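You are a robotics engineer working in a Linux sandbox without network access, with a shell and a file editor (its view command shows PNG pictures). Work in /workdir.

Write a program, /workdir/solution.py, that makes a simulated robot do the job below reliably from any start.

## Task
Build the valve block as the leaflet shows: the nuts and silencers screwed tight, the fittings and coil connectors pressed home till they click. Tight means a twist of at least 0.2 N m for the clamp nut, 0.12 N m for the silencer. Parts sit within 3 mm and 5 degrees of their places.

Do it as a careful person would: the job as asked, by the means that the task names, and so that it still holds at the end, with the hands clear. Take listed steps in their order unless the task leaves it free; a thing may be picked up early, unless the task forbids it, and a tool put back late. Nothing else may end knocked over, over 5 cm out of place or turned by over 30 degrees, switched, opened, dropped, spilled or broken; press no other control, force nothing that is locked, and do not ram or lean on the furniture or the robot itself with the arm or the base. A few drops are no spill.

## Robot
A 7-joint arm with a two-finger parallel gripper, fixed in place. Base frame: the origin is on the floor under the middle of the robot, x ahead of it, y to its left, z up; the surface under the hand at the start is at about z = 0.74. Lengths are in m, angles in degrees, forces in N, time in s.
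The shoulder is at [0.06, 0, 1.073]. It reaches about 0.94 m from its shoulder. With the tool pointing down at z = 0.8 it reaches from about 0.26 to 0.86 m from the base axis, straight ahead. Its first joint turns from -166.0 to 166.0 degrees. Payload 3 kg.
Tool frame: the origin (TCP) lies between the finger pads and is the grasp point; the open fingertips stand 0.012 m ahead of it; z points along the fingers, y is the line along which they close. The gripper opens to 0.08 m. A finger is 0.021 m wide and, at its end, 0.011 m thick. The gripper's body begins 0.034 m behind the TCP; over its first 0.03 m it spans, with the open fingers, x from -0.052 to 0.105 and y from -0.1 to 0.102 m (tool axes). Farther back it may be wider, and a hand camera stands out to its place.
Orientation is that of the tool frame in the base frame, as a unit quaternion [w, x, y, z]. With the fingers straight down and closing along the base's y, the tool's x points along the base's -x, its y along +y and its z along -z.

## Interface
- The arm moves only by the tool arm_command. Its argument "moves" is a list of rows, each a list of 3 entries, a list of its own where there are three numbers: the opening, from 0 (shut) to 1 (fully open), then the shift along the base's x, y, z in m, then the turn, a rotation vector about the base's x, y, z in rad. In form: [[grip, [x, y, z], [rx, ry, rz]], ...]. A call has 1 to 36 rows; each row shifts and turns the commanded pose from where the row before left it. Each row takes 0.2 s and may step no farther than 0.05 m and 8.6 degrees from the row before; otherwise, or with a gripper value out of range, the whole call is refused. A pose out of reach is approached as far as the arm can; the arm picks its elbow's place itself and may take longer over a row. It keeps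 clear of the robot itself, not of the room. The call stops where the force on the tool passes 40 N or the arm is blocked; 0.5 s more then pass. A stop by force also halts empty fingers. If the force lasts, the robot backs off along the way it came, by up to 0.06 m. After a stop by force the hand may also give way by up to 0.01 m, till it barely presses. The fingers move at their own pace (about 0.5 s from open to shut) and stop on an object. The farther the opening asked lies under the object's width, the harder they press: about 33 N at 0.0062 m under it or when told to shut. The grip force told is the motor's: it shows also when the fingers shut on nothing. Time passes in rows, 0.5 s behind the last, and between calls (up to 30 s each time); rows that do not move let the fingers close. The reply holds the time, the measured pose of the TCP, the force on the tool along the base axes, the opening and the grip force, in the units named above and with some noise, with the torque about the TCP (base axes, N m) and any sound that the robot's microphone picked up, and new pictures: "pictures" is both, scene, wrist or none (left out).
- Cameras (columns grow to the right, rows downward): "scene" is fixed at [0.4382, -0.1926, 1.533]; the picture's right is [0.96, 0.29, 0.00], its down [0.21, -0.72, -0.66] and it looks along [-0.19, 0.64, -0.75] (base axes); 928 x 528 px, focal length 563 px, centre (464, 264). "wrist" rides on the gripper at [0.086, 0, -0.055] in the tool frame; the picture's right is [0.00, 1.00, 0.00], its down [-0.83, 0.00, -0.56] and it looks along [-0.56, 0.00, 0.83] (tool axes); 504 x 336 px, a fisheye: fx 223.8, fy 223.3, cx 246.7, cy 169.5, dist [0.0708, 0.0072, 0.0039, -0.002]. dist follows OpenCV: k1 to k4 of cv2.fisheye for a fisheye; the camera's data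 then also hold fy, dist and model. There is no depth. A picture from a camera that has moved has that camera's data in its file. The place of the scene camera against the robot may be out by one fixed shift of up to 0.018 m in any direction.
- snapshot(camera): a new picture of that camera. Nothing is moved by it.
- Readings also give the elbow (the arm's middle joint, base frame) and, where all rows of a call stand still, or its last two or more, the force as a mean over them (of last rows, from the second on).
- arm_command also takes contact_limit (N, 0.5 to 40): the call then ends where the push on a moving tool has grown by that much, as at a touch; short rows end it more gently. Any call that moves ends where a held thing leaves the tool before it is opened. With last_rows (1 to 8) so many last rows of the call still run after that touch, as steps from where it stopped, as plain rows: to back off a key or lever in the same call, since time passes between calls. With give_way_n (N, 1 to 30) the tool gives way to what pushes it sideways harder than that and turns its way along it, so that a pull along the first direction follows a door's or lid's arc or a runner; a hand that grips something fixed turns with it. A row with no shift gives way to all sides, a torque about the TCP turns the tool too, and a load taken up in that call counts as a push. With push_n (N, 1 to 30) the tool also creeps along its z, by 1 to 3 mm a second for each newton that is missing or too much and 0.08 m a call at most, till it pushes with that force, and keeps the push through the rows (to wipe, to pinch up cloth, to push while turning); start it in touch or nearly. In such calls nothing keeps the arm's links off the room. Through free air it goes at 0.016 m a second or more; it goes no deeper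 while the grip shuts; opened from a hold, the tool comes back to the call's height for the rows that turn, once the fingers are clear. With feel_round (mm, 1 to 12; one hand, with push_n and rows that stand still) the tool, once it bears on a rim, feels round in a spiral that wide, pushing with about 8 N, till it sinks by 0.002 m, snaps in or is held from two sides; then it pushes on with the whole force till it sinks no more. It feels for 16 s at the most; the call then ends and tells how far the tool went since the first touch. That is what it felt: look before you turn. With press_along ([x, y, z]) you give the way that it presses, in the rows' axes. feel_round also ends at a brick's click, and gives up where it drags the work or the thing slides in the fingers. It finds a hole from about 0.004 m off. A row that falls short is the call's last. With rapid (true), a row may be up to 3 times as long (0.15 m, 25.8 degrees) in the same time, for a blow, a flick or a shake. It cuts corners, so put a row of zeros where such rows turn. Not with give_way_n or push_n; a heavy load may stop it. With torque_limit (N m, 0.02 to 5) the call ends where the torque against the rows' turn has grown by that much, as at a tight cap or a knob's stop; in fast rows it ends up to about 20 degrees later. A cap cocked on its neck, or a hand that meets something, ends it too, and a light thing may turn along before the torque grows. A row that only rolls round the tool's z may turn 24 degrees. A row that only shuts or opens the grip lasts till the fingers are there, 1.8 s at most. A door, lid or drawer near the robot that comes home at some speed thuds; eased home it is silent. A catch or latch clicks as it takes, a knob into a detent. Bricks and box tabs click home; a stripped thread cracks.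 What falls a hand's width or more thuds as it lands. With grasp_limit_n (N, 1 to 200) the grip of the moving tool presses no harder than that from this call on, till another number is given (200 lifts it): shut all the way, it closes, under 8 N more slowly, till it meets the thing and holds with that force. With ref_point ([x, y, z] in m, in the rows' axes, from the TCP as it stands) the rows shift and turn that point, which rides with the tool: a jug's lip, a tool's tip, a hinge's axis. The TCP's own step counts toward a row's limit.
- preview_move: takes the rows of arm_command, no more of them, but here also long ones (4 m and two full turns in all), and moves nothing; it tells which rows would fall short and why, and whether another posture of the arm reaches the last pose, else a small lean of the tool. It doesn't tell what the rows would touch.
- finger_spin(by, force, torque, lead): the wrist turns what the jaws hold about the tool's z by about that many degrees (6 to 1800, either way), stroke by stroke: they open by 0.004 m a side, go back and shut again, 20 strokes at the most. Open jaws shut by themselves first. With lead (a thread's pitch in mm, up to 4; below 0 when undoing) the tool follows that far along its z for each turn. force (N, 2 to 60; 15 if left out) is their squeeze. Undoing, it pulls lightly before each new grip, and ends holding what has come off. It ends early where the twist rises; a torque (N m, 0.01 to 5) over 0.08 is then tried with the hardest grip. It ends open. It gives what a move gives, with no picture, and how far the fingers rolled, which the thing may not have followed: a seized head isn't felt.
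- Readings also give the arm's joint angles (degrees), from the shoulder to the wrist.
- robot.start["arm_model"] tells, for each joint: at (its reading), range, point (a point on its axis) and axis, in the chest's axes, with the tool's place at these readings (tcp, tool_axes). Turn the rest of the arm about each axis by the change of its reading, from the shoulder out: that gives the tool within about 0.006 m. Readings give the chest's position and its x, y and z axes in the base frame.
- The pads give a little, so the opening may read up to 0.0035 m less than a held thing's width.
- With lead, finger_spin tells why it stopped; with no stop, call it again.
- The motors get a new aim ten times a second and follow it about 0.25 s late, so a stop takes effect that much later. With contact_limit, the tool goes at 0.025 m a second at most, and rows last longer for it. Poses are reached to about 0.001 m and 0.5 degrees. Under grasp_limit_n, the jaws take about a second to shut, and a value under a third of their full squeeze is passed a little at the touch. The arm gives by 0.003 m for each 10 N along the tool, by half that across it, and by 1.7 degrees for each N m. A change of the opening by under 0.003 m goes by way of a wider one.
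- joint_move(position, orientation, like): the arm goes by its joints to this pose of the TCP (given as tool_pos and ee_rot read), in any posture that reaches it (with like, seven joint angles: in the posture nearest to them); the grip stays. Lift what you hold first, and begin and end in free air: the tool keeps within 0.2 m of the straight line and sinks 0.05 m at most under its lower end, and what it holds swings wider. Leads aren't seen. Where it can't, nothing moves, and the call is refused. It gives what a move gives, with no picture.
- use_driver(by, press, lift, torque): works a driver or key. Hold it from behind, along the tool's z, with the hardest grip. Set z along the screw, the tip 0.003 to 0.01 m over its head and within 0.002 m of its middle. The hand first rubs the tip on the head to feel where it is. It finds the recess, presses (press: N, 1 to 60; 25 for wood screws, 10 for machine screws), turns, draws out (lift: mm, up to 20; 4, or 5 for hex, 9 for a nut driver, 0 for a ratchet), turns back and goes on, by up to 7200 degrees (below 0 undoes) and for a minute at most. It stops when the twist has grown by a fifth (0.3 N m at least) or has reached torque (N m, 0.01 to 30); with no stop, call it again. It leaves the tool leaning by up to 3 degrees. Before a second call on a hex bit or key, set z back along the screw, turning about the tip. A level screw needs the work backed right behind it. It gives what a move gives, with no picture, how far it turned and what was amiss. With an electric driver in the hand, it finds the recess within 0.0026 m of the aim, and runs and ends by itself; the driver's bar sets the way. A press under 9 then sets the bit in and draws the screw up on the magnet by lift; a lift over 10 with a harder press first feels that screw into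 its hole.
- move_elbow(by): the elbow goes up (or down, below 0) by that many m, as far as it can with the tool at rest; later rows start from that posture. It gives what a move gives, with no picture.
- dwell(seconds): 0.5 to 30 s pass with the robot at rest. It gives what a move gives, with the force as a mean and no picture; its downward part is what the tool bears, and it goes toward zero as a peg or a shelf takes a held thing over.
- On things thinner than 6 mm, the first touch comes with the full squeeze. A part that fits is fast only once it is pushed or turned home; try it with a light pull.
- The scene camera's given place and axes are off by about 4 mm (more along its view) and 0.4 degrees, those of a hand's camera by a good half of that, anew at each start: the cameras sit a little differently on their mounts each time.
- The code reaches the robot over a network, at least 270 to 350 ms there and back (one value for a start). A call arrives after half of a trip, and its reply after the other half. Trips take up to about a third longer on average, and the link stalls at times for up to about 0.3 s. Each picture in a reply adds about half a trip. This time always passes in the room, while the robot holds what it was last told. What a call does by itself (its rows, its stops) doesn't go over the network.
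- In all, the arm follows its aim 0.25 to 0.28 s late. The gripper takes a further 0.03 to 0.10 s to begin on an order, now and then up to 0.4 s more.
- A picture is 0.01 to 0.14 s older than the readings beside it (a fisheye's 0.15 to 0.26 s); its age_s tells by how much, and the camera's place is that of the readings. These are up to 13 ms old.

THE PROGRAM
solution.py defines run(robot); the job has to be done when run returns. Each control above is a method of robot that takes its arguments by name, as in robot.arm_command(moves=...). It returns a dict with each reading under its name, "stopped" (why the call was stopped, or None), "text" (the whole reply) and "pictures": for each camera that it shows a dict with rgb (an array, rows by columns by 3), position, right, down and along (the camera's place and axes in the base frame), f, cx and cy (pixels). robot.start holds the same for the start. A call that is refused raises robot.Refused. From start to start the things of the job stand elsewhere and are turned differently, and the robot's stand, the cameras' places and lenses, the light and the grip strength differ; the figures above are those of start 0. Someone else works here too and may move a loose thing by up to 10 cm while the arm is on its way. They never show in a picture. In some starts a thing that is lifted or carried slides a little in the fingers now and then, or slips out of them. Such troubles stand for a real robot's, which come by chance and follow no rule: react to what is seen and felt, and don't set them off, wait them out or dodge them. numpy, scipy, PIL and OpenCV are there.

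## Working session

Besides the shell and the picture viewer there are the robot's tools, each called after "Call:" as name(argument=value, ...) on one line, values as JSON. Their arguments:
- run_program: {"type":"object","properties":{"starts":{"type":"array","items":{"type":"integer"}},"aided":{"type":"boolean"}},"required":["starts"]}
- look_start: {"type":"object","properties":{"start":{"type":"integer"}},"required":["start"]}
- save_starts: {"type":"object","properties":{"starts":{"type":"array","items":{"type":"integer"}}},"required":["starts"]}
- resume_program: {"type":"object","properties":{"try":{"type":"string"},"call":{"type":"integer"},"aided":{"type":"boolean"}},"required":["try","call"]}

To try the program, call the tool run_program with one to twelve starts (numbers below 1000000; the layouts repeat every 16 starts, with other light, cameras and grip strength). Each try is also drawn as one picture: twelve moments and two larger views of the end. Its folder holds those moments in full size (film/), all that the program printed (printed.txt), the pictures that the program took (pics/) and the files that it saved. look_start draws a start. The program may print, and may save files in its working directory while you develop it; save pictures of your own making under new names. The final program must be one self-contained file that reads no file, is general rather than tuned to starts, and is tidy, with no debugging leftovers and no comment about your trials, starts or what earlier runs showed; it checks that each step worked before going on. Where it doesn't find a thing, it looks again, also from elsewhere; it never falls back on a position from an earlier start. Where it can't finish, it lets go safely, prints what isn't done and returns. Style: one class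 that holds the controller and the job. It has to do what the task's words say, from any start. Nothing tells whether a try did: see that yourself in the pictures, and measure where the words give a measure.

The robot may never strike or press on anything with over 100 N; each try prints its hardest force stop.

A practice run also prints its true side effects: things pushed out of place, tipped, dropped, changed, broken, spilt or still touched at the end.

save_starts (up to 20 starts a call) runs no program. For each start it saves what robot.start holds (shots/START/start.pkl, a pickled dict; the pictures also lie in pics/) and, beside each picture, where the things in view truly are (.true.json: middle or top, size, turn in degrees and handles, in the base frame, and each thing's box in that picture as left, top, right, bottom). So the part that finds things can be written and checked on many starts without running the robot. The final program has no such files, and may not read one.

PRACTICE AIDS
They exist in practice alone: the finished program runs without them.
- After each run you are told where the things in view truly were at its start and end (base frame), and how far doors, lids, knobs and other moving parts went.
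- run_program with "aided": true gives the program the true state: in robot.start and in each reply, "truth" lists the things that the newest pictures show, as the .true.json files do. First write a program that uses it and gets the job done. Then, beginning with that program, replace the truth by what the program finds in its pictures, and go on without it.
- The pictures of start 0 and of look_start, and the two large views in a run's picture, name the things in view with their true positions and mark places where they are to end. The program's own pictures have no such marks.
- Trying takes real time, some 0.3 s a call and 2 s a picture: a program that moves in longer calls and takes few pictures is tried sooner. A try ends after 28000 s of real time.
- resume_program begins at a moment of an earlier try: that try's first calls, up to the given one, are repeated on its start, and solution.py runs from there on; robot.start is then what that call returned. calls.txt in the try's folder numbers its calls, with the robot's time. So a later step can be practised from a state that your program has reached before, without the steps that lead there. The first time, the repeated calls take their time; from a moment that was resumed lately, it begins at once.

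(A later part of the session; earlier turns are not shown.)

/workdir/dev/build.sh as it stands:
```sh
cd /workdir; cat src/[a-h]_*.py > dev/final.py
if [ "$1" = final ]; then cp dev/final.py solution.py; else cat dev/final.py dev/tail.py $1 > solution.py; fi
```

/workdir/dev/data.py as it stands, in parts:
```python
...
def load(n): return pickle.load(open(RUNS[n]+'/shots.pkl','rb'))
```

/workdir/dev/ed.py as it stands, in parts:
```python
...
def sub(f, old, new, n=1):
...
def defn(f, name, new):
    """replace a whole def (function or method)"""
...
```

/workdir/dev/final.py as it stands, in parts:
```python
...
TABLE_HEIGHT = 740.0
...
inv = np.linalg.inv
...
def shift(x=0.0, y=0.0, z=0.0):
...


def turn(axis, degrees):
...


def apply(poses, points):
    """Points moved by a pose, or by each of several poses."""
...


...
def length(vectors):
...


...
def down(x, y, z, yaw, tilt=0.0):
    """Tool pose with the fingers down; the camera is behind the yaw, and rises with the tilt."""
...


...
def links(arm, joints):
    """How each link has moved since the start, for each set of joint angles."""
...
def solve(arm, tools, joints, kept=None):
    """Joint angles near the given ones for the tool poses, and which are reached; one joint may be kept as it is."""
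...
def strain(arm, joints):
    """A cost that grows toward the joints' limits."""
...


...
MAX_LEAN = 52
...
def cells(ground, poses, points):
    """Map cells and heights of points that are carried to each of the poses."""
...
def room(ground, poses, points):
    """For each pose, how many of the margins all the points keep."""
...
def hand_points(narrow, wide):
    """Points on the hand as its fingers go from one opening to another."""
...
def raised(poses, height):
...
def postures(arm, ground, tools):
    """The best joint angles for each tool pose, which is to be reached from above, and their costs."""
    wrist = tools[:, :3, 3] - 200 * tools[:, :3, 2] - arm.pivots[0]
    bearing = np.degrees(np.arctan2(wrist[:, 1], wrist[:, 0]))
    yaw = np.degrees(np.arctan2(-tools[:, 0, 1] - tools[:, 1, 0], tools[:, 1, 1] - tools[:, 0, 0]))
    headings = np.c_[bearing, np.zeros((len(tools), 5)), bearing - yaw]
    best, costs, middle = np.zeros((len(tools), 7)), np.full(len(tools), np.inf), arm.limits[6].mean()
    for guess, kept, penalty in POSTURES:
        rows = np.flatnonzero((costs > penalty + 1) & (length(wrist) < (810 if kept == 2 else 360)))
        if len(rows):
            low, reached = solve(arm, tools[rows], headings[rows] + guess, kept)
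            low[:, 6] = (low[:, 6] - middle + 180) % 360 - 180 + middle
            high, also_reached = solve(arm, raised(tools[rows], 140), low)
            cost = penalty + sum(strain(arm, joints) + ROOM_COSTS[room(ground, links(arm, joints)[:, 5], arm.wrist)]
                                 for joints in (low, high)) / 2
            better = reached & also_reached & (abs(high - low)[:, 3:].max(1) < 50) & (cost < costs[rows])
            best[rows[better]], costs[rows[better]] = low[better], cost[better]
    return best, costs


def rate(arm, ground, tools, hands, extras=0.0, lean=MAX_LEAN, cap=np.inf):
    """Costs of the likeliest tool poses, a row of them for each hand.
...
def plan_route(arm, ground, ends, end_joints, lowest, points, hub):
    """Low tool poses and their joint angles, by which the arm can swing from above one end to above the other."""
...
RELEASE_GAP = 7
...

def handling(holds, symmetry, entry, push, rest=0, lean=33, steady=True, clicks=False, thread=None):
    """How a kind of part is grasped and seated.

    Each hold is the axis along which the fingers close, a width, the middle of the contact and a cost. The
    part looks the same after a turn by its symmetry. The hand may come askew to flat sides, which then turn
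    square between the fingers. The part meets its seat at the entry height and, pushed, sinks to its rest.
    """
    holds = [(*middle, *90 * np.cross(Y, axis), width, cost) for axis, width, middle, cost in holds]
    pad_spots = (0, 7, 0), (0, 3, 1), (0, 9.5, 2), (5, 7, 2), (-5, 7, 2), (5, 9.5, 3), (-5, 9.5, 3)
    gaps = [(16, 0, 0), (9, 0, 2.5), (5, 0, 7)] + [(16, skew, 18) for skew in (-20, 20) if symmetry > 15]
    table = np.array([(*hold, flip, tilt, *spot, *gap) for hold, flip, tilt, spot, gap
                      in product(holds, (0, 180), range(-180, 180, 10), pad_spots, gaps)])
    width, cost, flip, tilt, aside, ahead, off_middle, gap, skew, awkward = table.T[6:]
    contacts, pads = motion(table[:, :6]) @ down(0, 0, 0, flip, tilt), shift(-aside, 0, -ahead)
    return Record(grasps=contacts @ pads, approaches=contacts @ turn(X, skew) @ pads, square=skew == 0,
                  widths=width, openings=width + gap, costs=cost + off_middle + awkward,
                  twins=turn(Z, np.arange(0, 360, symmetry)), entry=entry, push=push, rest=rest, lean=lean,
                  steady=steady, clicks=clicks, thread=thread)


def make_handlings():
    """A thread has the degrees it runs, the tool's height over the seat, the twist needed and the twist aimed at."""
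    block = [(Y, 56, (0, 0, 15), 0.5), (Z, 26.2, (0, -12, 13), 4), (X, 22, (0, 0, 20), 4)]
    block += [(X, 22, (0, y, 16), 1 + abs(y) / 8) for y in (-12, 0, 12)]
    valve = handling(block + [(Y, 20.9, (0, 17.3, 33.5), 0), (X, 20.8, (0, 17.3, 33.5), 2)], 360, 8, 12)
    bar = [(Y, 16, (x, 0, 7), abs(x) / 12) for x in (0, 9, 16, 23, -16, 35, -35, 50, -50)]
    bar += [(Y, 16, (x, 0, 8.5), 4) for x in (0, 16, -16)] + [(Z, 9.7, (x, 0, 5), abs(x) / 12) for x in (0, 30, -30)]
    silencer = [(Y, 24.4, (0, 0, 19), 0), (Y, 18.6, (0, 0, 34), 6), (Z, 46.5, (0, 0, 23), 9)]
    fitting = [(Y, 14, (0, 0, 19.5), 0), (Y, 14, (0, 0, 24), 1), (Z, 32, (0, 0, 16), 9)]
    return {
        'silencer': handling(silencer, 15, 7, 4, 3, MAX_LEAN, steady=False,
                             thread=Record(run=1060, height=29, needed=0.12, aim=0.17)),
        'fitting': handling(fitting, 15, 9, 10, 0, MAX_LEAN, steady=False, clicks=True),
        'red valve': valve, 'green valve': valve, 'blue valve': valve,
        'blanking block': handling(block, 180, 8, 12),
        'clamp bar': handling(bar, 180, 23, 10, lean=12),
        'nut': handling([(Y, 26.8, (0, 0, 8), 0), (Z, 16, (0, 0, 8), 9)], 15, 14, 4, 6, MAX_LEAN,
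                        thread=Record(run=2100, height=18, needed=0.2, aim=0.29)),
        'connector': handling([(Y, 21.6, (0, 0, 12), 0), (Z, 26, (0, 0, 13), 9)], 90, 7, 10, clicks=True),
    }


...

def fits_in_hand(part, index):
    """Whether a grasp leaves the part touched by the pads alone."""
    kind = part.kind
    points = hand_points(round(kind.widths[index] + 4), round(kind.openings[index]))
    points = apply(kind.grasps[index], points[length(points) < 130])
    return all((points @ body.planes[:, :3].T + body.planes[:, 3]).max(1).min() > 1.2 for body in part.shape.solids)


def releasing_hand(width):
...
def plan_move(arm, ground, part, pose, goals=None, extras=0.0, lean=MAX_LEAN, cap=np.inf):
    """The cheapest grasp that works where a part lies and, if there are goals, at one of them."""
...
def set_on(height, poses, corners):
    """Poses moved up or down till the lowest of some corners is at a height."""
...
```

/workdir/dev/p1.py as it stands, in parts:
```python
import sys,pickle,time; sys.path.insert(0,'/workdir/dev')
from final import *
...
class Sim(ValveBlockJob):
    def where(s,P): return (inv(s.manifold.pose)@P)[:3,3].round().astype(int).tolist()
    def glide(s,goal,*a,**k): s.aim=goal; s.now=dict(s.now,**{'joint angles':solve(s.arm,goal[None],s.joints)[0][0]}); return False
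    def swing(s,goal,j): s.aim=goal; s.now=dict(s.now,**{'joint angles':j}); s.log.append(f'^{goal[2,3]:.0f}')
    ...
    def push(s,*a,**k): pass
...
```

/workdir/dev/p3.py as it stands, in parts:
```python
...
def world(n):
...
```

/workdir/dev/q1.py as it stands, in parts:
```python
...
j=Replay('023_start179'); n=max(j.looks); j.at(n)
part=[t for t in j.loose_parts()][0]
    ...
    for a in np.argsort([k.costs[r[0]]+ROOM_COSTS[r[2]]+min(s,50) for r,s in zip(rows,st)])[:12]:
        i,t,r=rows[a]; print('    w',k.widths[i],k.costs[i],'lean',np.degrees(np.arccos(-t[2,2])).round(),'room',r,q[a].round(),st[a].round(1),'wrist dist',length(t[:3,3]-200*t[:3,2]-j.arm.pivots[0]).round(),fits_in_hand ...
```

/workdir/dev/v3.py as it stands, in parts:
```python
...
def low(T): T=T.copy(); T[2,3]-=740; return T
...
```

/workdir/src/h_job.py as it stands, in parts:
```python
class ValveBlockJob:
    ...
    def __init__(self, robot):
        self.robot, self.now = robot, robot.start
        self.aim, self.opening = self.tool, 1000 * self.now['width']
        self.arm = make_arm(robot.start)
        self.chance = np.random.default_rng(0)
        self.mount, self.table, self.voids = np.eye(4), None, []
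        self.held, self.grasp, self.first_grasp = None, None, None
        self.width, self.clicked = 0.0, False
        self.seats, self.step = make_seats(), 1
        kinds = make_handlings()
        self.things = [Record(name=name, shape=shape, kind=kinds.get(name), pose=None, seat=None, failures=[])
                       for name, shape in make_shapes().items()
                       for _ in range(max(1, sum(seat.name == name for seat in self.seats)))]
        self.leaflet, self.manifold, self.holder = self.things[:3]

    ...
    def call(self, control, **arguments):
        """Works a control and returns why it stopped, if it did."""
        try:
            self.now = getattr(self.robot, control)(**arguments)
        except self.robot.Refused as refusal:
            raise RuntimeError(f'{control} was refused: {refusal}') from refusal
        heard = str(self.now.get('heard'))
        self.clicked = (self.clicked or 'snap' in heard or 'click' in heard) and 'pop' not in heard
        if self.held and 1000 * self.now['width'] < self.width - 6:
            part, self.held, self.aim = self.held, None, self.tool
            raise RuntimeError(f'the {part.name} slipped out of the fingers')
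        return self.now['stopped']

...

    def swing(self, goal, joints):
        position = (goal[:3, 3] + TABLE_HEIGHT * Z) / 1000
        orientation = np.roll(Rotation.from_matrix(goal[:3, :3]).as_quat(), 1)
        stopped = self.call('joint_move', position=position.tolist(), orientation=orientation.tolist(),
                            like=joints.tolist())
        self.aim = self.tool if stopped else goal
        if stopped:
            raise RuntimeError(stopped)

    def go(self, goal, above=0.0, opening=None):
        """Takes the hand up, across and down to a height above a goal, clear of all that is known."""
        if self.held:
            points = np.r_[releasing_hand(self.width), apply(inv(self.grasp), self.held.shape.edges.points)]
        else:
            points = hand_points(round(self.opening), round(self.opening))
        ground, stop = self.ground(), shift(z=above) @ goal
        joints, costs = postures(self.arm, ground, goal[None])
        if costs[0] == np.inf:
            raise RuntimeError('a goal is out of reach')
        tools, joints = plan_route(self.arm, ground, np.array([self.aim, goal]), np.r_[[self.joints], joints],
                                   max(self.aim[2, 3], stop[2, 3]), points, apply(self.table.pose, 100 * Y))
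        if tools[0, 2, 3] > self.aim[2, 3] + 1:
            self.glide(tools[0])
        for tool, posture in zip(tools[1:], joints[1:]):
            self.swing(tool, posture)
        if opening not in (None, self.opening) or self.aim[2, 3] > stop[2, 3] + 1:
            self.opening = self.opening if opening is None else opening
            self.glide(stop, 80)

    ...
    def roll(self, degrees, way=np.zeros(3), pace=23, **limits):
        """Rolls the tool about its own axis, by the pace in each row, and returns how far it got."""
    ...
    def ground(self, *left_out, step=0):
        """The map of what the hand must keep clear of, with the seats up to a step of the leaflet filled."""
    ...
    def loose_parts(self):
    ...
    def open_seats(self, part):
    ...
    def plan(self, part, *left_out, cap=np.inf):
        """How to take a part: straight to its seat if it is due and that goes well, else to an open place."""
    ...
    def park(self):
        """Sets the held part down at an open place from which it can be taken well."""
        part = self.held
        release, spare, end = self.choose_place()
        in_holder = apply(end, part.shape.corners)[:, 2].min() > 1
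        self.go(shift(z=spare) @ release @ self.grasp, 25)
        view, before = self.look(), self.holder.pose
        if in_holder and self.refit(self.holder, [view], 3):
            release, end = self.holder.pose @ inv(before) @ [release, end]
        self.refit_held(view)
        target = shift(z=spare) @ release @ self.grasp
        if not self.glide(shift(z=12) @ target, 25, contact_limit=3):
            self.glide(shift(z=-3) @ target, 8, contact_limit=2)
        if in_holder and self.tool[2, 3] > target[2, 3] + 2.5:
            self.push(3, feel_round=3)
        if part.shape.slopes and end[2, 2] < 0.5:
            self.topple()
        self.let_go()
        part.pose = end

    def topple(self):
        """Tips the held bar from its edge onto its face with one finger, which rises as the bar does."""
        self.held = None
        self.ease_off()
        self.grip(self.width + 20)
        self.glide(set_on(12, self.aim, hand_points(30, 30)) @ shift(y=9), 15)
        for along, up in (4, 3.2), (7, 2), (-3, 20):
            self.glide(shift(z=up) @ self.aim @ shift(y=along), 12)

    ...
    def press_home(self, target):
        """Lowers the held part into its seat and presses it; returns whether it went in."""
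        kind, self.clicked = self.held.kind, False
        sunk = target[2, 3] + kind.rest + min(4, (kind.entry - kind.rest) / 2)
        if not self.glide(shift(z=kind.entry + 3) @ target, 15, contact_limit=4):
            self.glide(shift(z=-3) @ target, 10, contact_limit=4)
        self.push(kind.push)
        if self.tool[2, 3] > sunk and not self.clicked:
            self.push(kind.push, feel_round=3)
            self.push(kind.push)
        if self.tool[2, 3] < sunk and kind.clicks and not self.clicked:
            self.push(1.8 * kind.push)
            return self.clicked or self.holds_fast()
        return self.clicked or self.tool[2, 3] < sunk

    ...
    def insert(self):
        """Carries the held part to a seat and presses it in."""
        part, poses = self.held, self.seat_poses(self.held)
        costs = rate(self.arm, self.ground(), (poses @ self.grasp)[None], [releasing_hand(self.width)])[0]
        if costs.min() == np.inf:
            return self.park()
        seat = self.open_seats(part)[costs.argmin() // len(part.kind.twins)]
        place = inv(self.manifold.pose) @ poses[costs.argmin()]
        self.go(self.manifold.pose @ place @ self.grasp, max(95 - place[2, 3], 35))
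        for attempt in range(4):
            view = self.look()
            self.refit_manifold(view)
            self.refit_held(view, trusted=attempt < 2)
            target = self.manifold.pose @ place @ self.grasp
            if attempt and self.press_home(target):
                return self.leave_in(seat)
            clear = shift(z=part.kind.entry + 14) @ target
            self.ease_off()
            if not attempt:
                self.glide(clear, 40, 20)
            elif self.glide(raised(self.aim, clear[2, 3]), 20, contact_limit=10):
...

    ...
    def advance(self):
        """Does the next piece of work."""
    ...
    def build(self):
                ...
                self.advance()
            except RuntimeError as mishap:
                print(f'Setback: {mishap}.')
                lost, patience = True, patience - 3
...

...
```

```bash
cd /workdir/dev; cat ed.py; cat > /tmp/e1.py <<'E'
import sys; sys.path.insert(0,'/workdir/dev')
from ed import *
G,F,H='g_plan','f_arm','h_job'
sub(G,"""    gaps = [(16, 0, 0), (9, 0, 2.5), (5, 0, 7)] + [(16, skew, 18) for skew in (-20, 20) if symmetry > 15]
""","""    gaps = [(16, 0, 0, 0), (9, 0, 0, 2.5), (5, 0, 0, 7)]
    if symmetry > 15:
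        gaps += [(16, -20, 0, 18), (16, 20, 0, 18), (24, 0, -30, 18), (24, 0, 30, 18)]
""")
sub(G,"width, cost, flip, tilt, aside, ahead, off_middle, gap, skew, awkward = table.T[6:]","width, cost, flip, tilt, aside, ahead, off_middle, gap, slant, skew, awkward = table.T[6:]")
sub(G,"""    return Record(grasps=contacts @ pads, approaches=contacts @ turn(X, skew) @ pads, square=skew == 0,
                  widths=width, openings=width + gap, costs=cost + off_middle + awkward,
""","""    return Record(grasps=contacts @ pads, approaches=contacts @ turn(X, slant) @ turn(Z, skew) @ pads,
                  square=slant + skew == 0, widths=width, openings=width + gap, costs=cost + off_middle + awkward,
""")
sub(G,"""handling(silencer, 15, 7, 4, 3, MAX_LEAN, steady=False,
                             thread=""","""handling(silencer, 15, 7, 4, 3, steady=False,
                             thread=""")
sub(G,"handling(fitting, 15, 9, 10, 0, MAX_LEAN, steady=False","handling(fitting, 15, 9, 10, steady=False")
sub(G,"15, 14, 4, 6, MAX_LEAN,","15, 14, 4, 6,")
sub(F,"""            better = reached & also_reached & (abs(high - low)[:, 3:].max(1) < 50) & (cost < costs[rows])
""","""            better = reached & also_reached & (cost < costs[rows])
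            better &= (abs(high - low)[:, 3:].max(1) < 50) & (abs(low[:, 4]) < 100)
""")
sub(H,"""        try:
            self.now = getattr(self.robot, control)(**arguments)
        except self.robot.Refused as refusal:
            raise RuntimeError(f'{control} was refused: {refusal}') from refusal
""","""        self.now = getattr(self.robot, control)(**arguments)
""")
sub(H,"part, self.held, self.aim = self.held, None, self.tool","part, self.held, self.aim, self.opening = self.held, None, self.tool, RELEASE_GAP")
sub(H,"""        self.robot, self.now = robot, robot.start
""","""        self.robot, self.now, self.mishaps = robot, robot.start, (RuntimeError, robot.Refused)
""")
defn(H,'swing','''    def swing(self, goal, joints):
        """Moves the arm by its joints and returns whether it had a way there."""
        position = (goal[:3, 3] + TABLE_HEIGHT * Z) / 1000
        orientation = np.roll(Rotation.from_matrix(goal[:3, :3]).as_quat(), 1)
        try:
            stopped = self.call('joint_move', position=position.tolist(), orientation=orientation.tolist(),
                                like=joints.tolist())
        except self.robot.Refused:
            return False
        self.aim = self.tool if stopped else goal
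        if stopped:
            raise RuntimeError(stopped)
        return True
''')
sub(H,"""        joints, costs = postures(self.arm, ground, goal[None])
        if costs[0] == np.inf:
            raise RuntimeError('a goal is out of reach')
        tools, joints = plan_route(self.arm, ground, np.array([self.aim, goal]), np.r_[[self.joints], joints],
                                   max(self.aim[2, 3], stop[2, 3]), points, apply(self.table.pose, 100 * Y))
        if tools[0, 2, 3] > self.aim[2, 3] + 1:
            self.glide(tools[0])
        for tool, posture in zip(tools[1:], joints[1:]):
            self.swing(tool, posture)
""","""        last, costs = postures(self.arm, ground, goal[None])
        if costs[0] == np.inf:
            raise RuntimeError('a goal is out of reach')
        for extra in 0, 50, 60:
            tools, joints = plan_route(self.arm, ground, np.array([self.aim, goal]), np.r_[[self.joints], last],
                                       max(self.aim[2, 3], stop[2, 3]) + extra, points, apply(self.table.pose, 100 * Y))
            if tools[0, 2, 3] > self.aim[2, 3] + 1:
                self.glide(tools[0])
            if all(map(self.swing, tools[1:], joints[1:])):
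                break
        else:
            raise RuntimeError('the arm finds no way')
""")
sub(H,"""        self.glide(set_on(12, self.aim, hand_points(30, 30)) @ shift(y=9), 15)
        for along, up in (4, 3.2), (7, 2), (-3, 20):""","""        self.glide(set_on(11, self.aim, hand_points(30, 30)) @ shift(y=10), 15)
        for along, up in (4, 2.2), (5, 1), (7, 0), (-3, 20):""")
sub(H,"min(4, (kind.entry - kind.rest) / 2)","min(4, 0.4 * (kind.entry - kind.rest))")
sub(H,"self.glide(shift(z=-3) @ target, 10, contact_limit=4)","self.glide(shift(z=-3) @ target, 7, contact_limit=4)")
sub(H,"""        costs = rate(self.arm, self.ground(), (poses @ self.grasp)[None], [releasing_hand(self.width)])[0]
""","""        costs = rate(self.arm, self.ground(), (poses @ self.grasp)[None], [releasing_hand(self.width)],
                     lean=part.kind.lean + 5)[0]
""")
sub(H,"""            self.push(3, feel_round=3)
""","""            self.push(3, feel_round=3)
            if self.tool[2, 3] > target[2, 3] + 4:
                raise RuntimeError(f'the {part.name} does not go into the holder')
""")
sub(H,"            except RuntimeError as mishap:\n                print(f'Setback","            except self.mishaps as mishap:\n                print(f'Setback")
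sub(H,"        except RuntimeError as mishap:\n            print(f'While","        except self.mishaps as mishap:\n            print(f'While")
E
python3 /tmp/e1.py; sed -i 's/Record(start=pickle.load(open(f.\/workdir\/runs/Record(Refused=KeyError,start=pickle.load(open(f'"'"'\/workdir\/runs/' view.py; grep -n "Record(" view.py p1.py p2.py p3.py v3.py r1.py| cut -c1-160; cat p1.py
```

```text
import re
def sub(f, old, new, n=1):
    p=f'/workdir/src/{f}.py'; s=open(p).read()
    assert s.count(old)>=1, (f, old[:60]); assert n!=1 or s.count(old)==1, ('many', old[:60])
    open(p,'w').write(s.replace(old,new))
def defn(f, name, new):
    """replace a whole def (function or method)"""
    p=f'/workdir/src/{f}.py'; s=open(p).read()
    m=re.search(rf'^( *)def {name}\(.*?(?=^\1(?:def |@|# |class )|^(?:def |@|# |class )|\Z)', s, re.S|re.M); assert m, name
    tail=re.search(r'\n*\Z', m[0])[0]
    open(p,'w').write(s[:m.start()]+(new.strip('\n')+tail if new else '')+s[m.end():])
view.py:20:        super().__init__(Record(Refused=KeyError,start=pickle.load(open(f'/workdir/runs/{run}/start.pkl','rb')),snapshot=lambda camera:{'pictures':{'
view.py:23:        s.n=n; st=s.st=s.looks[n]; s.mount,s.aim,s.step,s.grasp=st['mount'],st['aim'],st['step'],st['grasp']; s.table=Record(**st['table'])
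p1.py:32:    j=Sim(Record(start=pickle.load(open(f'../shots/{n}/start.pkl','rb')))); j.table,th=W[n]; j.log=[]; j.worst=[]; t0=time.time()
p2.py:3:j=Sim(Record(start=pickle.load(open(f'../shots/{n}/start.pkl','rb')))); j.table,th=W[n]
p3.py:4:    j=Sim(Record(start=pickle.load(open(f'../shots/{n}/start.pkl','rb')))); j.table,th=W[n]; j.log=[]; j.worst=[]
v3.py:7:    j=ValveBlockJob(Record(start=pickle.load(open(f'../shots/{n}/start.pkl','rb')))); S=load(n); M,j.mount=CAL[n]; j.table=OLD[n][0]; V=[]
import sys,pickle,time; sys.path.insert(0,'/workdir/dev')
from final import *
import final
W={**pickle.load(open('x0.pkl','rb')),**pickle.load(open('x1.pkl','rb'))}
SH=make_shapes(); final.make_shapes=lambda:SH
class Sim(ValveBlockJob):
    def where(s,P): return (inv(s.manifold.pose)@P)[:3,3].round().astype(int).tolist()
    def glide(s,goal,*a,**k): s.aim=goal; s.now=dict(s.now,**{'joint angles':solve(s.arm,goal[None],s.joints)[0][0]}); return False
    def swing(s,goal,j): s.aim=goal; s.now=dict(s.now,**{'joint angles':j}); s.log.append(f'^{goal[2,3]:.0f}')
    tool=property(lambda s:s.aim if hasattr(s,'aim') else tool_pose(s.now))
    def look(s): return None
    def refit(s,*a): return True
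    def refit_held(s,v,**k): pass
    def refit_manifold(s,v): pass
    def check_seated(s,*a): pass
    def inspect(s,part,tool,opening): s.go(tool, max(100 - tool[2, 3], 60), opening)
    def grip(s,o): s.opening=o; s.now=dict(s.now,width=(o or s.width)/1000)
    def press_home(s,t): s.log.append(f'put l{np.degrees(np.arccos(-t[2,2].clip(-1,1))):.0f} r{room(s.ground(),t[None],releasing_hand(s.width))[0]}'); return True
    def pick(s,p):
        t=p.start@p.approach; s.log.append(f'\n  {p.part.name} {s.where(p.start)} c{p.cost:.1f} w{p.width:.0f}+{p.opening-p.width:.0f} l{np.degrees(np.arccos(-t[2,2].clip(-1,1))):.0f} r{room(s.ground(p.part),t[None],hand_points(round(p.width),round(p.opening)))[0]}'+('' if p.seats else ' PARK')+f' q{postures(s.arm,s.ground(),t[None])[0][0][2:6].round()}'); s.worst.append((round(p.cost),p.part.name,'' if p.seats else 'PARK')); super().pick(p)
    def choose_place(s):
        r=super().choose_place(); t=r[0]@s.grasp; s.log.append(f'release l{np.degrees(np.arccos(-t[2,2].clip(-1,1))):.0f} tip{length(spin(r[0],r[2])):.0f} sp{r[1]}'); return r
    def topple(s): s.toppled=True
    def park(s):
        part=s.held; s.toppled=False; super().park()
        if s.toppled: part.pose=shift(*part.pose[:2,3],0)@level_axes(part.pose)
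        s.log.append(f'parked {s.where(part.pose)} {part.pose[2,2]:.1f}')
    def push(s,*a,**k): pass
    def screw(s,seat):
        st,span=s.screwing_arc(seat,seat.part.kind.widths[0]); s.go(st,30); s.glide(st@turn(Z,span*0)); s.log.append(f'span {span}'); seat.done=True
for n in eval(sys.argv[1]):
    j=Sim(Record(start=pickle.load(open(f'../shots/{n}/start.pkl','rb')))); j.table,th=W[n]; j.log=[]; j.worst=[]; t0=time.time()
    for nm,P,q in th:
        t=[t for t in j.things if t.name==nm and t.pose is None][0]
        t.pose=P
    g=j.table.pose@down(0,115,215,90); j.swing(g,postures(j.arm,j.ground(),g[None])[0][0])
    try:
        for k in range(60):
            if all(s.done for s in j.seats): break
            j.advance()
    except RuntimeError as e: j.log.append(f'FAIL {e}'); j.worst.append((99,str(e)))
    print(n,f'{time.time()-t0:.0f}s',*(j.log if len(sys.argv)>2 else [[w for w in j.worst if w[0]>7],'maxz',max(int(x[1:]) for x in j.log[2:] if x[0]=='^')]),flush=True)
```

```bash
cd /workdir/dev; cat > /tmp/e2.py <<'E'
import sys; sys.path.insert(0,'/workdir/dev')
from ed import *
G,F,H='g_plan','f_arm','h_job'
sub(G,"steady=True, clicks=False, thread=None):","steady=True, askew=False, clicks=False, thread=None):")
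sub(G,"    if symmetry > 15:\n","    if askew:\n")
sub(G,"""    valve = handling(block + [(Y, 20.9, (0, 17.3, 33.5), 0), (X, 20.8, (0, 17.3, 33.5), 2)], 360, 8, 12)""",
"""    valve = handling(block + [(Y, 20.9, (0, 17.3, 33.5), 0), (X, 20.8, (0, 17.3, 33.5), 2)], 360, 8, 12, askew=True)""")
sub(G,"handling(block, 180, 8, 12)","handling(block, 180, 8, 12, askew=True)")
sub(G,"90, 7, 10, clicks=True)","90, 7, 10, askew=True, clicks=True)")
defn(G,'fits_in_hand','''def fits_in_hand(part, index):
    """Whether a grasp leaves the part touched by the pads alone."""
    kind, opening = part.kind, round(part.kind.openings[index])
    closing, coming = hand_points(round(kind.widths[index] + 4), opening), hand_points(opening, opening)
    points = np.r_[apply(kind.grasps[index], closing[length(closing) < 130]),
                   apply(kind.approaches[index], coming[length(coming) < 130])]
    return all((points @ body.planes[:, :3].T + body.planes[:, 3]).max(1).min() > 1.2 for body in part.shape.solids)
''')
E
python3 /tmp/e2.py; sed -i "s/Record(start=/Record(Refused=KeyError,start=/" p1.py p2.py p3.py v3.py; sed -i "s/s.log.append(f'^{goal\[2,3\]:.0f}')/s.log.append(f'^{goal[2,3]:.0f}'); return True/" p1.py; sh build.sh; export OMP_NUM_THREADS=1; cat >> q1.py <<'E'
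p=j.plan(part); print(p.cost,p.seats,(inv(j.table.pose)@p.start@p.approach).round(2))
E
python3 q1.py; (python3 p1.py "[0,1,2,3,4,5,6,7]" > /tmp/pa.txt 2>&1 &  python3 p1.py "[8,9,10,11,12,13,14,15]" > /tmp/pb.txt 2>&1; wait) 
```

```text
connector [[   0.68   -0.73    0.   -310.32]
 [   0.73    0.68   -0.     84.06]] table 695.272901364625 611.3327479201319 shoulder [  55. -383.  333.]
[-548.  638.    0.] [548. 838. 900.]
[-575. -917.    0.] [-375.  917.  900.]
46
    w 21.6 18.0 lean 10.0 room 3 [ 84.  37.   0. 122.   7.  11. -45.] 0.0 wrist dist 570.0 True
    w 21.6 18.0 lean 10.0 room 3 [ 84.  37.   0. 122.   7.  11. -45.] 0.0 wrist dist 570.0 True
    w 21.6 20.0 lean 10.0 room 4 [ 84.  37.   0. 123.   8.  11. -46.] 0.0 wrist dist 567.0 True
    w 21.6 20.0 lean 10.0 room 4 [ 84.  37.   0. 123.   8.  11. -46.] 0.0 wrist dist 567.0 True
    w 21.6 20.0 lean 10.0 room 3 [ 84.  36.   0. 122.   7.  11. -45.] 0.0 wrist dist 569.0 True
    w 21.6 20.0 lean 10.0 room 3 [ 84.  36.   0. 122.   7.  11. -45.] 0.0 wrist dist 569.0 True
    w 21.6 21.0 lean 10.0 room 4 [ 84.  36.   0. 123.   8.  11. -46.] 0.0 wrist dist 566.0 True
    w 21.6 21.0 lean 10.0 room 4 [ 84.  36.   0. 123.   8.  11. -46.] 0.0 wrist dist 566.0 True
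    w 21.6 20.0 lean 10.0 room 4 [ 50.  44.  30. 113. -21.  32. -60.] 2.6 wrist dist 610.0 True
    w 21.6 20.0 lean 10.0 room 4 [ 50.  44.  30. 113. -21.  32. -60.] 2.6 wrist dist 610.0 True
    w 21.6 21.0 lean 10.0 room 4 [ 50.  44.  30. 114. -21.  32. -61.] 2.6 wrist dist 610.0 True
    w 21.6 21.0 lean 10.0 room 4 [ 50.  44.  30. 114. -21.  32. -61.] 2.6 wrist dist 610.0 True
22.863504945594244 False [[ 9.6000e-01 -2.3000e-01 -1.3000e-01 -3.0943e+02]
 [-2.2000e-01 -9.7000e-01  1.2000e-01  8.3230e+01]
 [-1.5000e-01 -9.0000e-02 -9.8000e-01  1.8990e+01]
 [ 0.0000e+00  0.0000e+00  0.0000e+00  1.0000e+00]]
Still running in the background as job /tmp/bash_jobs.1000/3c62adaa9335 (pid 3586).
```

```bash
cd /workdir; cat src/e_vision2.py; cat /tmp/pa.txt /tmp/pb.txt
```

```text
def tones(image):
    logs = np.log(image)
    return np.stack([logs[..., 0] - logs[..., 1], logs[..., 2] - logs[..., 1], logs.mean(-1)], -1)


def pale_blue(view):
    """Pixels that are pale blue beside the greys of the room."""
    red, blue, bright = np.moveaxis(tones(cv2.GaussianBlur(view.image, (0, 0), 1.5) + 10), -1, 0)
    pale = (blue - red < 0.7) & (bright > np.percentile(bright, 90) - 1.1)
    return (pale & (abs(red - np.percentile(red[pale], 75) + 0.17) < 0.08)
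            & (abs(blue - np.percentile(blue[pale], 25) - 0.2) < 0.13))


def table_plane(view):
    """Where each pixel's ray meets the height of the table top; far away for rays that do not."""
    rays, eye = view.rays @ view.pose[:3, :3].T, view.pose[:3, 3]
    return (eye - rays * (eye[2] / np.minimum(rays[..., 2:], -0.01)))[..., :2]


def find_table(views, masks, shoulder):
    """The table top and the walls at it, given its pixels. Its frame stands on the edge nearest the robot."""
    flats, points = [table_plane(view) for view in views], []
    for flat, mask in zip(flats, masks):
        mask = cv2.morphologyEx(np.uint8(mask & (length(flat) < 1500)), cv2.MORPH_OPEN, np.ones((5, 5)))
        count, labels, patches, _ = cv2.connectedComponentsWithStats(cv2.dilate(mask, np.ones((15, 15))))
        if count > 1:
            points.append(flat[(labels == 1 + patches[1:, cv2.CC_STAT_AREA].argmax()) & (mask > 0)])
    if not points:
        raise RuntimeError('the table is not in sight')
    points = np.concatenate(points)
    middle, _, angle = cv2.minAreaRect(np.float32(points))
    frame = max(turn(Z, angle + np.arange(0, 360, 90)), key=lambda axes: axes[:2, 1] @ (middle - shoulder[:2]))
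    low, high = np.percentile(points @ frame[:2, :2], (0.02, 99.98), axis=0)
    pose, (width, depth) = frame @ shift((low[0] + high[0]) / 2, low[1]), high - low

    red, blue, _ = np.concatenate([tones(view.image + 10).reshape(-1, 3) for view in views]).T
    across, along = ((np.concatenate(flats).reshape(-1, 2) - pose[:2, 3]) @ pose[:2, :2]).T
    walls = [box('unknown', width + 400, 200, 0, 900, y=depth + OVERHANG + 100)]
    for side in -1, 1:
        strip = (abs(side * across - width / 2 - 100) < 70) & (abs(along - depth / 2) < depth / 2)
        if (blue - red > 0.8)[strip].sum() > 0.15 * strip.sum():
            walls.append(box('unknown', 200, 3 * depth, 0, 900, side * (width / 2 + OVERHANG + 100)))
    return Record(pose=pose, width=width, depth=depth, walls=walls,
                  solids=[box('table', width, depth, -20, -3, y=depth / 2)])


def read_colours(view, table):
    """Rates each pixel for each colour, given pixels most of which show the table."""
    pixels = view.image[table if table.sum() > 500 else ~view.rim]
    redness = tones(pixels + 10)[:, 0]
    reference = np.median(pixels[abs(redness - np.percentile(redness, 30)) < 0.04], 0)
    relative = view.image / reference + 0.08
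    seen = tones(relative).reshape(-1, 3).T.copy()
    view.fit = np.zeros((len(COLOURS), seen.shape[1]), np.float16)
    for index, clusters in enumerate(COLOURS.values()):
        for middle, spread in np.float32(clusters):
            distance = (((seen - middle[:, None]) / spread[:, None]) ** 2).sum(0)
            view.fit[index] = np.maximum(view.fit[index], 1 / (1 + (distance / 5) ** 2))
    surroundings = tones(cv2.medianBlur(np.uint8(view.image), 45) / reference + 0.08).reshape(-1, 3).T
    distance = (((seen - surroundings) / [[0.08], [0.1], [0.4]]) ** 2).sum(0)
    view.fit[SHADE['unknown']] = 0.7 / (1 + (distance / 5) ** 2)
    across, along = (cv2.Sobel(np.log(relative), -1, *order, scale=1 / 8) for order in ((1, 0), (0, 1)))
    xx, yy, xy = (cv2.GaussianBlur((one * other).sum(-1), (0, 0), 0.7).ravel()
                  for one, other in ((across, across), (along, along), (across, along)))
    view.grain = ((yy - xx - 2j * xy) / (xx + yy + 0.03 ** 2)).astype(np.complex64)


def score(shape, poses, views, fine=True):
    """Rates poses by colours and edges: how much they explain, what share of the most, and that most."""
    total, possible = np.zeros((2, len(poses)))
    for view in views:
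        local = (inv(view.pose) @ poses).astype(np.float32)
        middle = apply(local, shape.middle)
        rows = np.flatnonzero(middle[:, 2] + shape.radius > 0.4 * length(middle))
        if not len(rows):
            continue
        local, middle = local[rows, :3], middle[rows]
        towards = -(middle[:, None] @ local[..., :3])[:, 0]
        sight = (towards @ SIGHTS.T).argmax(1)
        points, colours, worth = (probe(shape, shape.middle + towards, 300) if fine
                                  else (column[sight] for column in shape.probes))
        points, count = local[..., :3] @ points + local[..., 3:], colours.shape[1]
        pixels = project(view, points.swapaxes(1, 2)).reshape(-1, 3, count)
        index = pixel_index(view, pixels[:, :2])
        distance = np.sqrt((points[..., :2 * count] ** 2).sum(1)).reshape(-1, 2, count)
        weights = (distance < view.depth.take(index) - 0.5) / count
        weights *= (worth * (200 / length(middle)).clip(max=1.5)[:, None])[..., None]
        spots, ways = index[:, 0], pixels[:, 2] - pixels[:, 1]
        gains = view.fit[colours, spots] - view.fit[view.expected.take(spots), spots]
        agreement = (view.grain.take(index[:, 1]) * ways.conj() / (ways + 1e-6)).real
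        total[rows] += (weights[:, 0] * gains + weights[:, 1] * agreement).sum(1)
        possible[rows] += weights.sum((1, 2))
    quality = total / (possible + 100)
    return Record(merit=total * abs(quality), quality=quality, seen=possible / shape.probes[2].sum(1).mean())


def guesses(shape, views, table, count, chance):
    """Resting poses that put the shape's key colour on pixels which show it and are not yet explained."""
    keyed = shape.faces.points[shape.faces.colour == shape.key]
    air = box('unknown', table.width, table.depth, 0, 45, y=table.depth / 2)
    found = [np.zeros((0, 4, 4))]
    for view in views:
        gain = view.fit[shape.key] - np.take_along_axis(view.fit, view.expected.reshape(1, -1), 0)[0]
        pixels, eye = np.flatnonzero(gain > 0.4), view.pose[:3, 3]
        rays = view.rays.reshape(-1, 3)[pixels] @ view.pose[:3, :3].T
        floors = (eye[2] + rays[:, 2] * view.depth.ravel()[pixels]).clip(0)
        over_table = entry(air, apply(inv(table.pose), eye), rays @ table.pose[:3, :3]) < np.inf
        usable = np.flatnonzero(over_table & (rays[:, 2] < -0.3) & (floors < BLOCK_TOP + 1))
        if len(usable):
            number = count // len(views)
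            picked = chance.choice(usable, number)
            poses = turn(Z, chance.uniform(0, 360, number)) @ chance.choice(shape.rests, number)
            poses[:, 2, 3] += floors[picked] * (chance.random(number) < 0.5)
            points = (poses @ shift(*chance.choice(keyed, number).T))[:, :3, 3]
            poses[:, :3, 3] += eye + rays[picked] * ((points[:, 2] - eye[2]) / rays[picked, 2])[:, None] - points
            found.append(poses)
    return np.concatenate(found)


def level_axes(poses):
    """Level frames headed along the first axis of each pose that lies flat."""
    flat = np.where(abs(poses[..., 2:3, 0]) < 0.7, poses[..., :2, 0], poses[..., :2, 2])
    return turn(Z, np.degrees(np.arctan2(flat[..., 1], flat[..., 0])))


def evolve(shape, poses, views, spread, chance, axes=None, rounds=5, keep=3, brood=30):
    """Improves poses by random steps that shrink; returns the best distinct ones, best first."""
    merits = score(shape, poses, views, fine=False).merit
    for age in range(rounds + 1):
        order = np.argsort(-merits)
        marks = apply(poses[order], shape.marks)
        alive, free = [], np.ones(len(order), bool)
        while free.any() and len(alive) < max(keep * 0.75 ** age, min(keep, 5)):
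            alive.append(free.argmax())
            free &= length(marks - marks[alive[-1]]).max(1) > min(0.6 * shape.radius, 15) * 0.85 ** age
        poses, merits = poses[order[alive]], merits[order[alive]]
        if age < rounds:
            parents = np.repeat(poses, brood, 0)
            pivots = level_axes(parents) if axes is None else np.tile(axes, (len(parents), 1, 1))
            pivots[:, :3, 3] = apply(parents, shape.middle)
            steps = chance.laplace(size=(len(parents), 6)) * (chance.random((len(parents), 6)) < 0.65)
            young = pivots @ motion(steps * spread * 0.72 ** age) @ inv(pivots) @ parents
            poses = np.concatenate([poses, young])
            merits = np.concatenate([merits, score(shape, young, views, fine=False).merit])
    return poses


def slides(shape, reach):
    """Spread for a thing that lies flat; the clamp bar may also slope along its length."""
    swing = np.degrees(reach / shape.radius)
    return np.array([2 * reach, reach, reach, 0, swing, swing] if shape.slopes else [reach, reach, 0, 0, 0, swing])


def settle(shape, poses, views, spread, chance, axes=None, **effort):
    """The best pose near the given ones, fitted to the edges, with its rating."""
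    poses = evolve(shape, poses, views, spread, chance, axes, **effort)[:2]
    spans = (2, 1.5) if shape.radius < 60 else (6, 3, 2, 1.5)
    poses = np.array([align(shape, pose, views, spread, level_axes(pose) if axes is None else axes, spans)[0]
                      for pose in poses])
    rating = score(shape, poses, views)
    best = rating.merit.argmax()
    return Record(pose=poses[best], **{name: values[best] for name, values in vars(rating).items()})


def untwisted(shape, pose, like):
    """A round thing's pose, turned about its own axis to agree with another."""
    change = inv(like) @ pose
    twist = np.degrees(np.arctan2(change[1, 0] - change[0, 1], change[0, 0] + change[1, 1]))
    return pose @ turn(Z, -twist) if shape.is_round else pose


def stands(pose):
    """Whether a part is upright on the table."""
    return pose[2, 2] > 0.9999 and abs(pose[2, 3]) < 0.5


def identify(shape, near, views, chance):
    """Decides how a thing lies at a place: in one of its resting poses, or else propped up on something."""
    middle, floor = apply(near, shape.middle), max(apply(near, shape.corners)[:, 2].min(), 0)
    headings = shift(middle[0], middle[1]) @ level_axes(near) @ turn(Z, np.arange(0, 360, 180 if shape.slopes else 30))
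    found = [settle(shape, shift(z=height) @ headings @ rest, views, slides(shape, 3 + shape.radius / 50), chance, keep=5)
             for rest in shape.rests for height in ({0, floor} if floor > 3 else {0})]
    found[0].merit *= 1.04
    best = max(found, key=lambda match: match.merit)
    if len(shape.rests) > 1:
        spread = np.r_[2, 2, 3, np.degrees([3 / shape.radius] * 3)]
        propped = settle(shape, np.array([match.pose for match in found]), views, spread, chance, brood=60)
        if propped.merit > 1.12 * best.merit and apply(propped.pose, shape.corners)[:, 2].min() > -2.5:
            return propped
    return best


def clear_of(scenery, shape, poses):
    """Those of the poses that do not put the shape's middle in or against a known thing."""
    for solids, pose in scenery:
        middles = apply(inv(pose), apply(poses, shape.middle))
        gaps = [(middles @ body.planes[:, :3].T + body.planes[:, 3]).max(1) for body in solids]
        poses = poses[np.min(gaps, 0) > 3.5]
    return poses


def search(shape, views, table, scenery, chance):
    """The likeliest places of a thing among what the views show and the scenery does not explain."""
    poses, matches = clear_of(scenery, shape, guesses(shape, views, table, 2500, chance)), []
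    if len(poses):
        poses = evolve(shape, poses, views, slides(shape, 1.5 + shape.radius / 12), chance, None, 7, 50, 10)
    while len(poses := clear_of(scenery, shape, poses)) and len(matches) < 3:
        best = poses[score(shape, poses, views).merit.argmax()]
        matches.append(identify(shape, best, views, chance))
        if matches[-1].quality > shape.doubt + 0.1:
            break
        scenery = scenery + [(shape.solids, best)]
    return matches
0 110s [(21, 'clamp bar', 'PARK'), (20, 'blue valve', 'PARK'), (8, 'connector', '')] maxz 150
1 127s [(32, 'silencer', 'PARK'), (19, 'blue valve', 'PARK'), (27, 'clamp bar', 'PARK')] maxz 150
2 141s [(17, 'clamp bar', 'PARK'), (17, 'blanking block', 'PARK')] maxz 150
3 30s [(99, 'a part is missing')] maxz 130
4 121s [(18, 'blue valve', 'PARK'), (25, 'clamp bar', 'PARK')] maxz 150
8 94s [(43, 'blanking block', 'PARK'), (9, 'connector', '')] maxz 150
9 206s [(13, 'fitting', ''), (21, 'clamp bar', 'PARK'), (18, 'blue valve', 'PARK')] maxz 220
10 140s [(24, 'clamp bar', 'PARK'), (21, 'blue valve', 'PARK')] maxz 150
11 109s [(34, 'silencer', 'PARK'), (10, 'red valve', ''), (11, 'green valve', ''), (48, 'clamp bar', 'PARK'), (8, 'connector', ''), (10, 'connector', '')] maxz 180
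```

```bash
cd /workdir/dev; cat > r2.py <<'E'
import sys; A=sys.argv[1:]
from p3 import *
rng=np.random.default_rng(int(A[0])); bad=0; N=0
for n in eval(A[1]):
    j,T=world(n)
    for part in j.loose_parts():
        home=part.pose
        for k in range(int(A[2])):
            a=rng.uniform(0,360); r=rng.uniform(40,100)
            P=shift(*home[:3,3])@turn(Z,a)@shift(r)@turn(Z,rng.uniform(0,360) if not part.shape.slopes else -a+rng.uniform(-20,20))@shift(*-home[:3,3])@home
            P[2,3]-=apply(P,part.shape.corners)[:,2].min()
            g=j.ground(part)
            if g.space[cells(g,P[None],part.shape.edges.points)[0]].min()<8: continue
            g=j.ground(*j.loose_parts()); g2=j.ground(*j.loose_parts(),step=j.open_seats(part)[0].step-1); N+=1
            part.pose=P
            c=plan_move(j.arm,g2,part,P).cost
            if c==np.inf:
                c0=plan_move(j.arm,g,part,P).cost
                if c0==np.inf or length(P[:2,3]-j.manifold.pose[:2,3])>260:
                    bad+=1; L=inv(j.table.pose)@P
                    print(n,part.name,'up',P[2,2].round(1),'table',L[:2,3].round(),'yaw',np.degrees(np.arctan2(L[1,0],L[0,0])).round(),'man',j.where(P),'shoulder',length(P[:2,3]-j.arm.pivots[0,:2]).round(),'leaf',apply(inv(T['leaflet'].pose),P[:3,3])[:2].round(),'holder',apply(inv(T['holder'].pose),P[:3,3])[:2].round(),'now',round(c0,1),flush=True)
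            part.pose=home
print('bad',bad,'of',N)
E
sleep 200; cat /tmp/pa.txt /tmp/pb.txt | cut -c1-200
```

```text
0 110s [(21, 'clamp bar', 'PARK'), (20, 'blue valve', 'PARK'), (8, 'connector', '')] maxz 150
1 127s [(32, 'silencer', 'PARK'), (19, 'blue valve', 'PARK'), (27, 'clamp bar', 'PARK')] maxz 150
2 141s [(17, 'clamp bar', 'PARK'), (17, 'blanking block', 'PARK')] maxz 150
3 30s [(99, 'a part is missing')] maxz 130
4 121s [(18, 'blue valve', 'PARK'), (25, 'clamp bar', 'PARK')] maxz 150
5 121s [(34, 'silencer', 'PARK'), (21, 'clamp bar', 'PARK'), (25, 'green valve', 'PARK')] maxz 150
6 103s [(32, 'clamp bar', 'PARK'), (9, 'green valve', ''), (8, 'connector', '')] maxz 150
8 94s [(43, 'blanking block', 'PARK'), (9, 'connector', '')] maxz 150
9 206s [(13, 'fitting', ''), (21, 'clamp bar', 'PARK'), (18, 'blue valve', 'PARK')] maxz 220
10 140s [(24, 'clamp bar', 'PARK'), (21, 'blue valve', 'PARK')] maxz 150
11 109s [(34, 'silencer', 'PARK'), (10, 'red valve', ''), (11, 'green valve', ''), (48, 'clamp bar', 'PARK'), (8, 'connector', ''), (10, 'connector', '')] maxz 180
12 75s [(23, 'clamp bar', 'PARK')] maxz 150
13 122s [(32, 'blue valve', 'PARK')] maxz 150
```

```bash
cd /workdir/dev; sleep 150; cat /tmp/pa.txt /tmp/pb.txt | cut -c1-200 | egrep "^(7|14|15) "; export OMP_NUM_THREADS=1; (timeout 400 python3 r2.py 1 "[0,2,4,6,8,10,12,14]" 2 > /tmp/ra.txt 2>&1 & timeout 400 python3 r2.py 2 "[1,3,5,7,9,11,13,15]" 2 > /tmp/rb.txt 2>&1; wait); cat /tmp/ra.txt /tmp/rb.txt
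```

```text
7 78s [(9, 'clamp bar', ''), (8, 'connector', '')] maxz 150
14 84s [(24, 'clamp bar', 'PARK'), (9, 'connector', '')] maxz 150
15 73s [(24, 'clamp bar', 'PARK'), (99, 'no clear way for the hand')] maxz 150
0 red valve up 1.0 table [-211.  487.] yaw -10.0 man [-211, 372, 0] shoulder 832.0 leaf [-246.   84.] holder [-455.  348.] now inf
6 connector up 1.0 table [-319.  330.] yaw 72.0 man [-319, 215, 0] shoulder 888.0 leaf [-296.  -87.] holder [-564.  190.] now inf
6 connector up 1.0 table [-301.  334.] yaw 77.0 man [-302, 219, 0] shoulder 882.0 leaf [-279.  -83.] holder [-547.  194.] now inf
10 blue valve up 1.0 table [-306.  377.] yaw 102.0 man [-306, 261, 0] shoulder 887.0 leaf [-308.  -22.] holder [-551.  237.] now inf
bad 4 of 96
7 connector up 1.0 table [-283.  400.] yaw -25.0 man [-283, 285, 0] shoulder 856.0 leaf [-279.  -13.] holder [-560.  262.] now inf
bad 1 of 100
```

```bash
cd /workdir/dev; export OMP_NUM_THREADS=1; cat > r3.py <<'E'
import sys
from p3 import *
j,T=world(15)
g=j.table.pose@down(0,115,215,90); j.swing(g,postures(j.arm,j.ground(),g[None])[0][0])
orig=final.plan_route
def pr(*a):
    try: return orig(*a)
    except RuntimeError:
        pickle.dump(a,open('/tmp/route.pkl','wb')); print([j.where(e) for e in a[2]],a[3].round(),a[4], j.held and j.held.name); raise
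final.plan_route=pr
try:
    for k in range(60):
        if all(s.done for s in j.seats): break
        j.advance()
except RuntimeError as e: print(e)
print(*j.log[-40:])
E
python3 r3.py
```

```text
[[18, 16, 100], [-310, -77, 21]] [[ 44.  18.  -0. 135.  -0.  28. -91.]
 [ 43.  41.  30. 140. -11. -18. -39.]] 100.2152500498882 None
no clear way for the hand
^121 put l0 r3 ^100 span 124 ^100 
  fitting [177, 112, 0] c0.5 w14+16 l0 r5 q[  0. 107.  -0.  32.] ^100 ^122 put l0 r4 ^100 
  fitting [-53, 85, 0] c0.7 w14+16 l0 r5 q[  0. 118.   0.  26.] ^100 ^122 put l0 r4 ^100 
  fitting [317, 69, 0] c0.9 w14+16 l0 r5 q[  0. 103.  -0.  34.] ^100 ^130 put l0 r4 ^100 
  clamp bar [34, 136, 10] c24.0 w16+16 l0 r5 PARK q[  0. 106.   0.  32.] ^100 release l0 tip0 sp0 ^80 parked [222, 151, 0] 1.0 ^101 
  red valve [35, 209, 0] c0.2 w21+16 l0 r5 q[ 0. 84. -0. 44.] ^101 ^136 put l0 r5 ^119 
  blue valve [-194, 62, 0] c0.3 w21+16 l0 r5 q[  0. 112.  -0.  31.] ^101 ^150 put l0 r5 ^119 
  blanking block [-161, 176, 0] c1.2 w56+16 l0 r5 q[ 0. 90. -0. 40.] ^100 ^117 put l0 r4
```

```bash
cd /workdir/dev; export OMP_NUM_THREADS=1; cat > r4.py <<'E'
from final import *
import pickle
arm, ground, ends, end_joints, lowest, points, hub=pickle.load(open('/tmp/route.pkl','rb'))
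print(room(ground, raised(ends, 500), points), np.degrees(np.arccos(-ends[:,2,2])))
detours = (), ((0, 0.35),), ((1, 0.35),), ((0, 0.35), (1, 0.35)), ((0, 0.9), (1, 0.9))
for height in 100,150,220:
  for detour in detours:
        stops = (0, 0), *detour, (1, 0)
        tools = np.array([shift(*pull * (hub - ends[end, :3, 3])[:2]) @ ends[end] for end, pull in stops])
        tools = raised(tools, height)
        joints, reached = solve(arm, tools, end_joints[[end for end, _ in stops]])
        moves = links(arm, np.concatenate([np.linspace(one, other, 3 + int(abs(other - one).sum() / 2)) for one, other in zip(joints, joints[1:])]))
        path = shift(z=-10) @ moves[:, 6] @ arm.tool
        print(height,detour,reached,strain(arm,joints).round(1),path[:,2,3].min().round(),room(ground, moves[:, 5], arm.wrist).min(),room(ground, path, points).min(), joints[-2].round())
E
python3 r4.py
```

```text
[5 5] [8.76813480e-05 3.00000001e+01]
100 () [ True  True] [0.2 0.4] 59.0 5 0 [ 44.  18.  -0. 135.  -0.  28. -91.]
100 ((0, 0.35),) [ True  True  True] [0.2 0.2 0.4] 59.0 5 0 [ 45.  16.   0. 137.  -0.  27. -90.]
100 ((1, 0.35),) [ True  True  True] [0.2 0.7 0.4] 33.0 5 0 [ -0.  36.  52. 145. -55.  -1. -16.]
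100 ((0, 0.35), (1, 0.35)) [ True  True  True  True] [0.2 0.2 0.7 0.4] 33.0 5 0 [ -0.  36.  52. 145. -55.  -1. -16.]
100 ((0, 0.9), (1, 0.9)) [ True  True  True  True] [0.2 0.1 0.4 0.4] 4.0 5 0 [-33.  46.  64. 145. -41.  15. -51.]
150 () [ True  True] [0.2 0.5] 89.0 5 3 [ 44.  11.  -0. 135.  -0.  34. -91.]
150 ((0, 0.35),) [ True  True  True] [0.2 0.2 0.5] 89.0 5 3 [ 45.   9.   0. 137.  -0.  34. -90.]
150 ((1, 0.35),) [ True  True  True] [0.2 0.5 0.5] 58.0 5 0 [-15.  35.  69. 149. -45.   7. -22.]
150 ((0, 0.35), (1, 0.35)) [ True  True  True  True] [0.2 0.2 0.5 0.5] 57.0 5 0 [-15.  35.  69. 149. -45.   7. -22.]
150 ((0, 0.9), (1, 0.9)) [ True  True  True  True] [0.2 0.1 0.3 0.5] 27.0 5 0 [-43.  46.  76. 146. -40.  23. -49.]
220 () [ True  True] [0.2 0.3] 120.0 5 5 [ 44.   3.  -0. 133.  -0.  44. -91.]
220 ((0, 0.35),) [ True  True  True] [0.2 0.2 0.3] 119.0 5 5 [ 45.   1.   0. 135.  -0.  44. -90.]
220 ((1, 0.35),) [ True  True  True] [0.2 0.6 0.3] 70.0 5 0 [-32.  42.  90. 148. -48.  22. -18.]
220 ((0, 0.35), (1, 0.35)) [ True  True  True  True] [0.2 0.2 0.6 0.3] 69.0 5 0 [-32.  42.  90. 148. -48.  22. -18.]
220 ((0, 0.9), (1, 0.9)) [ True  True  True  True] [0.2 0.1 0.4 0.3] 43.0 5 0 [-53.  54.  91. 145. -44.  36. -43.]
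```

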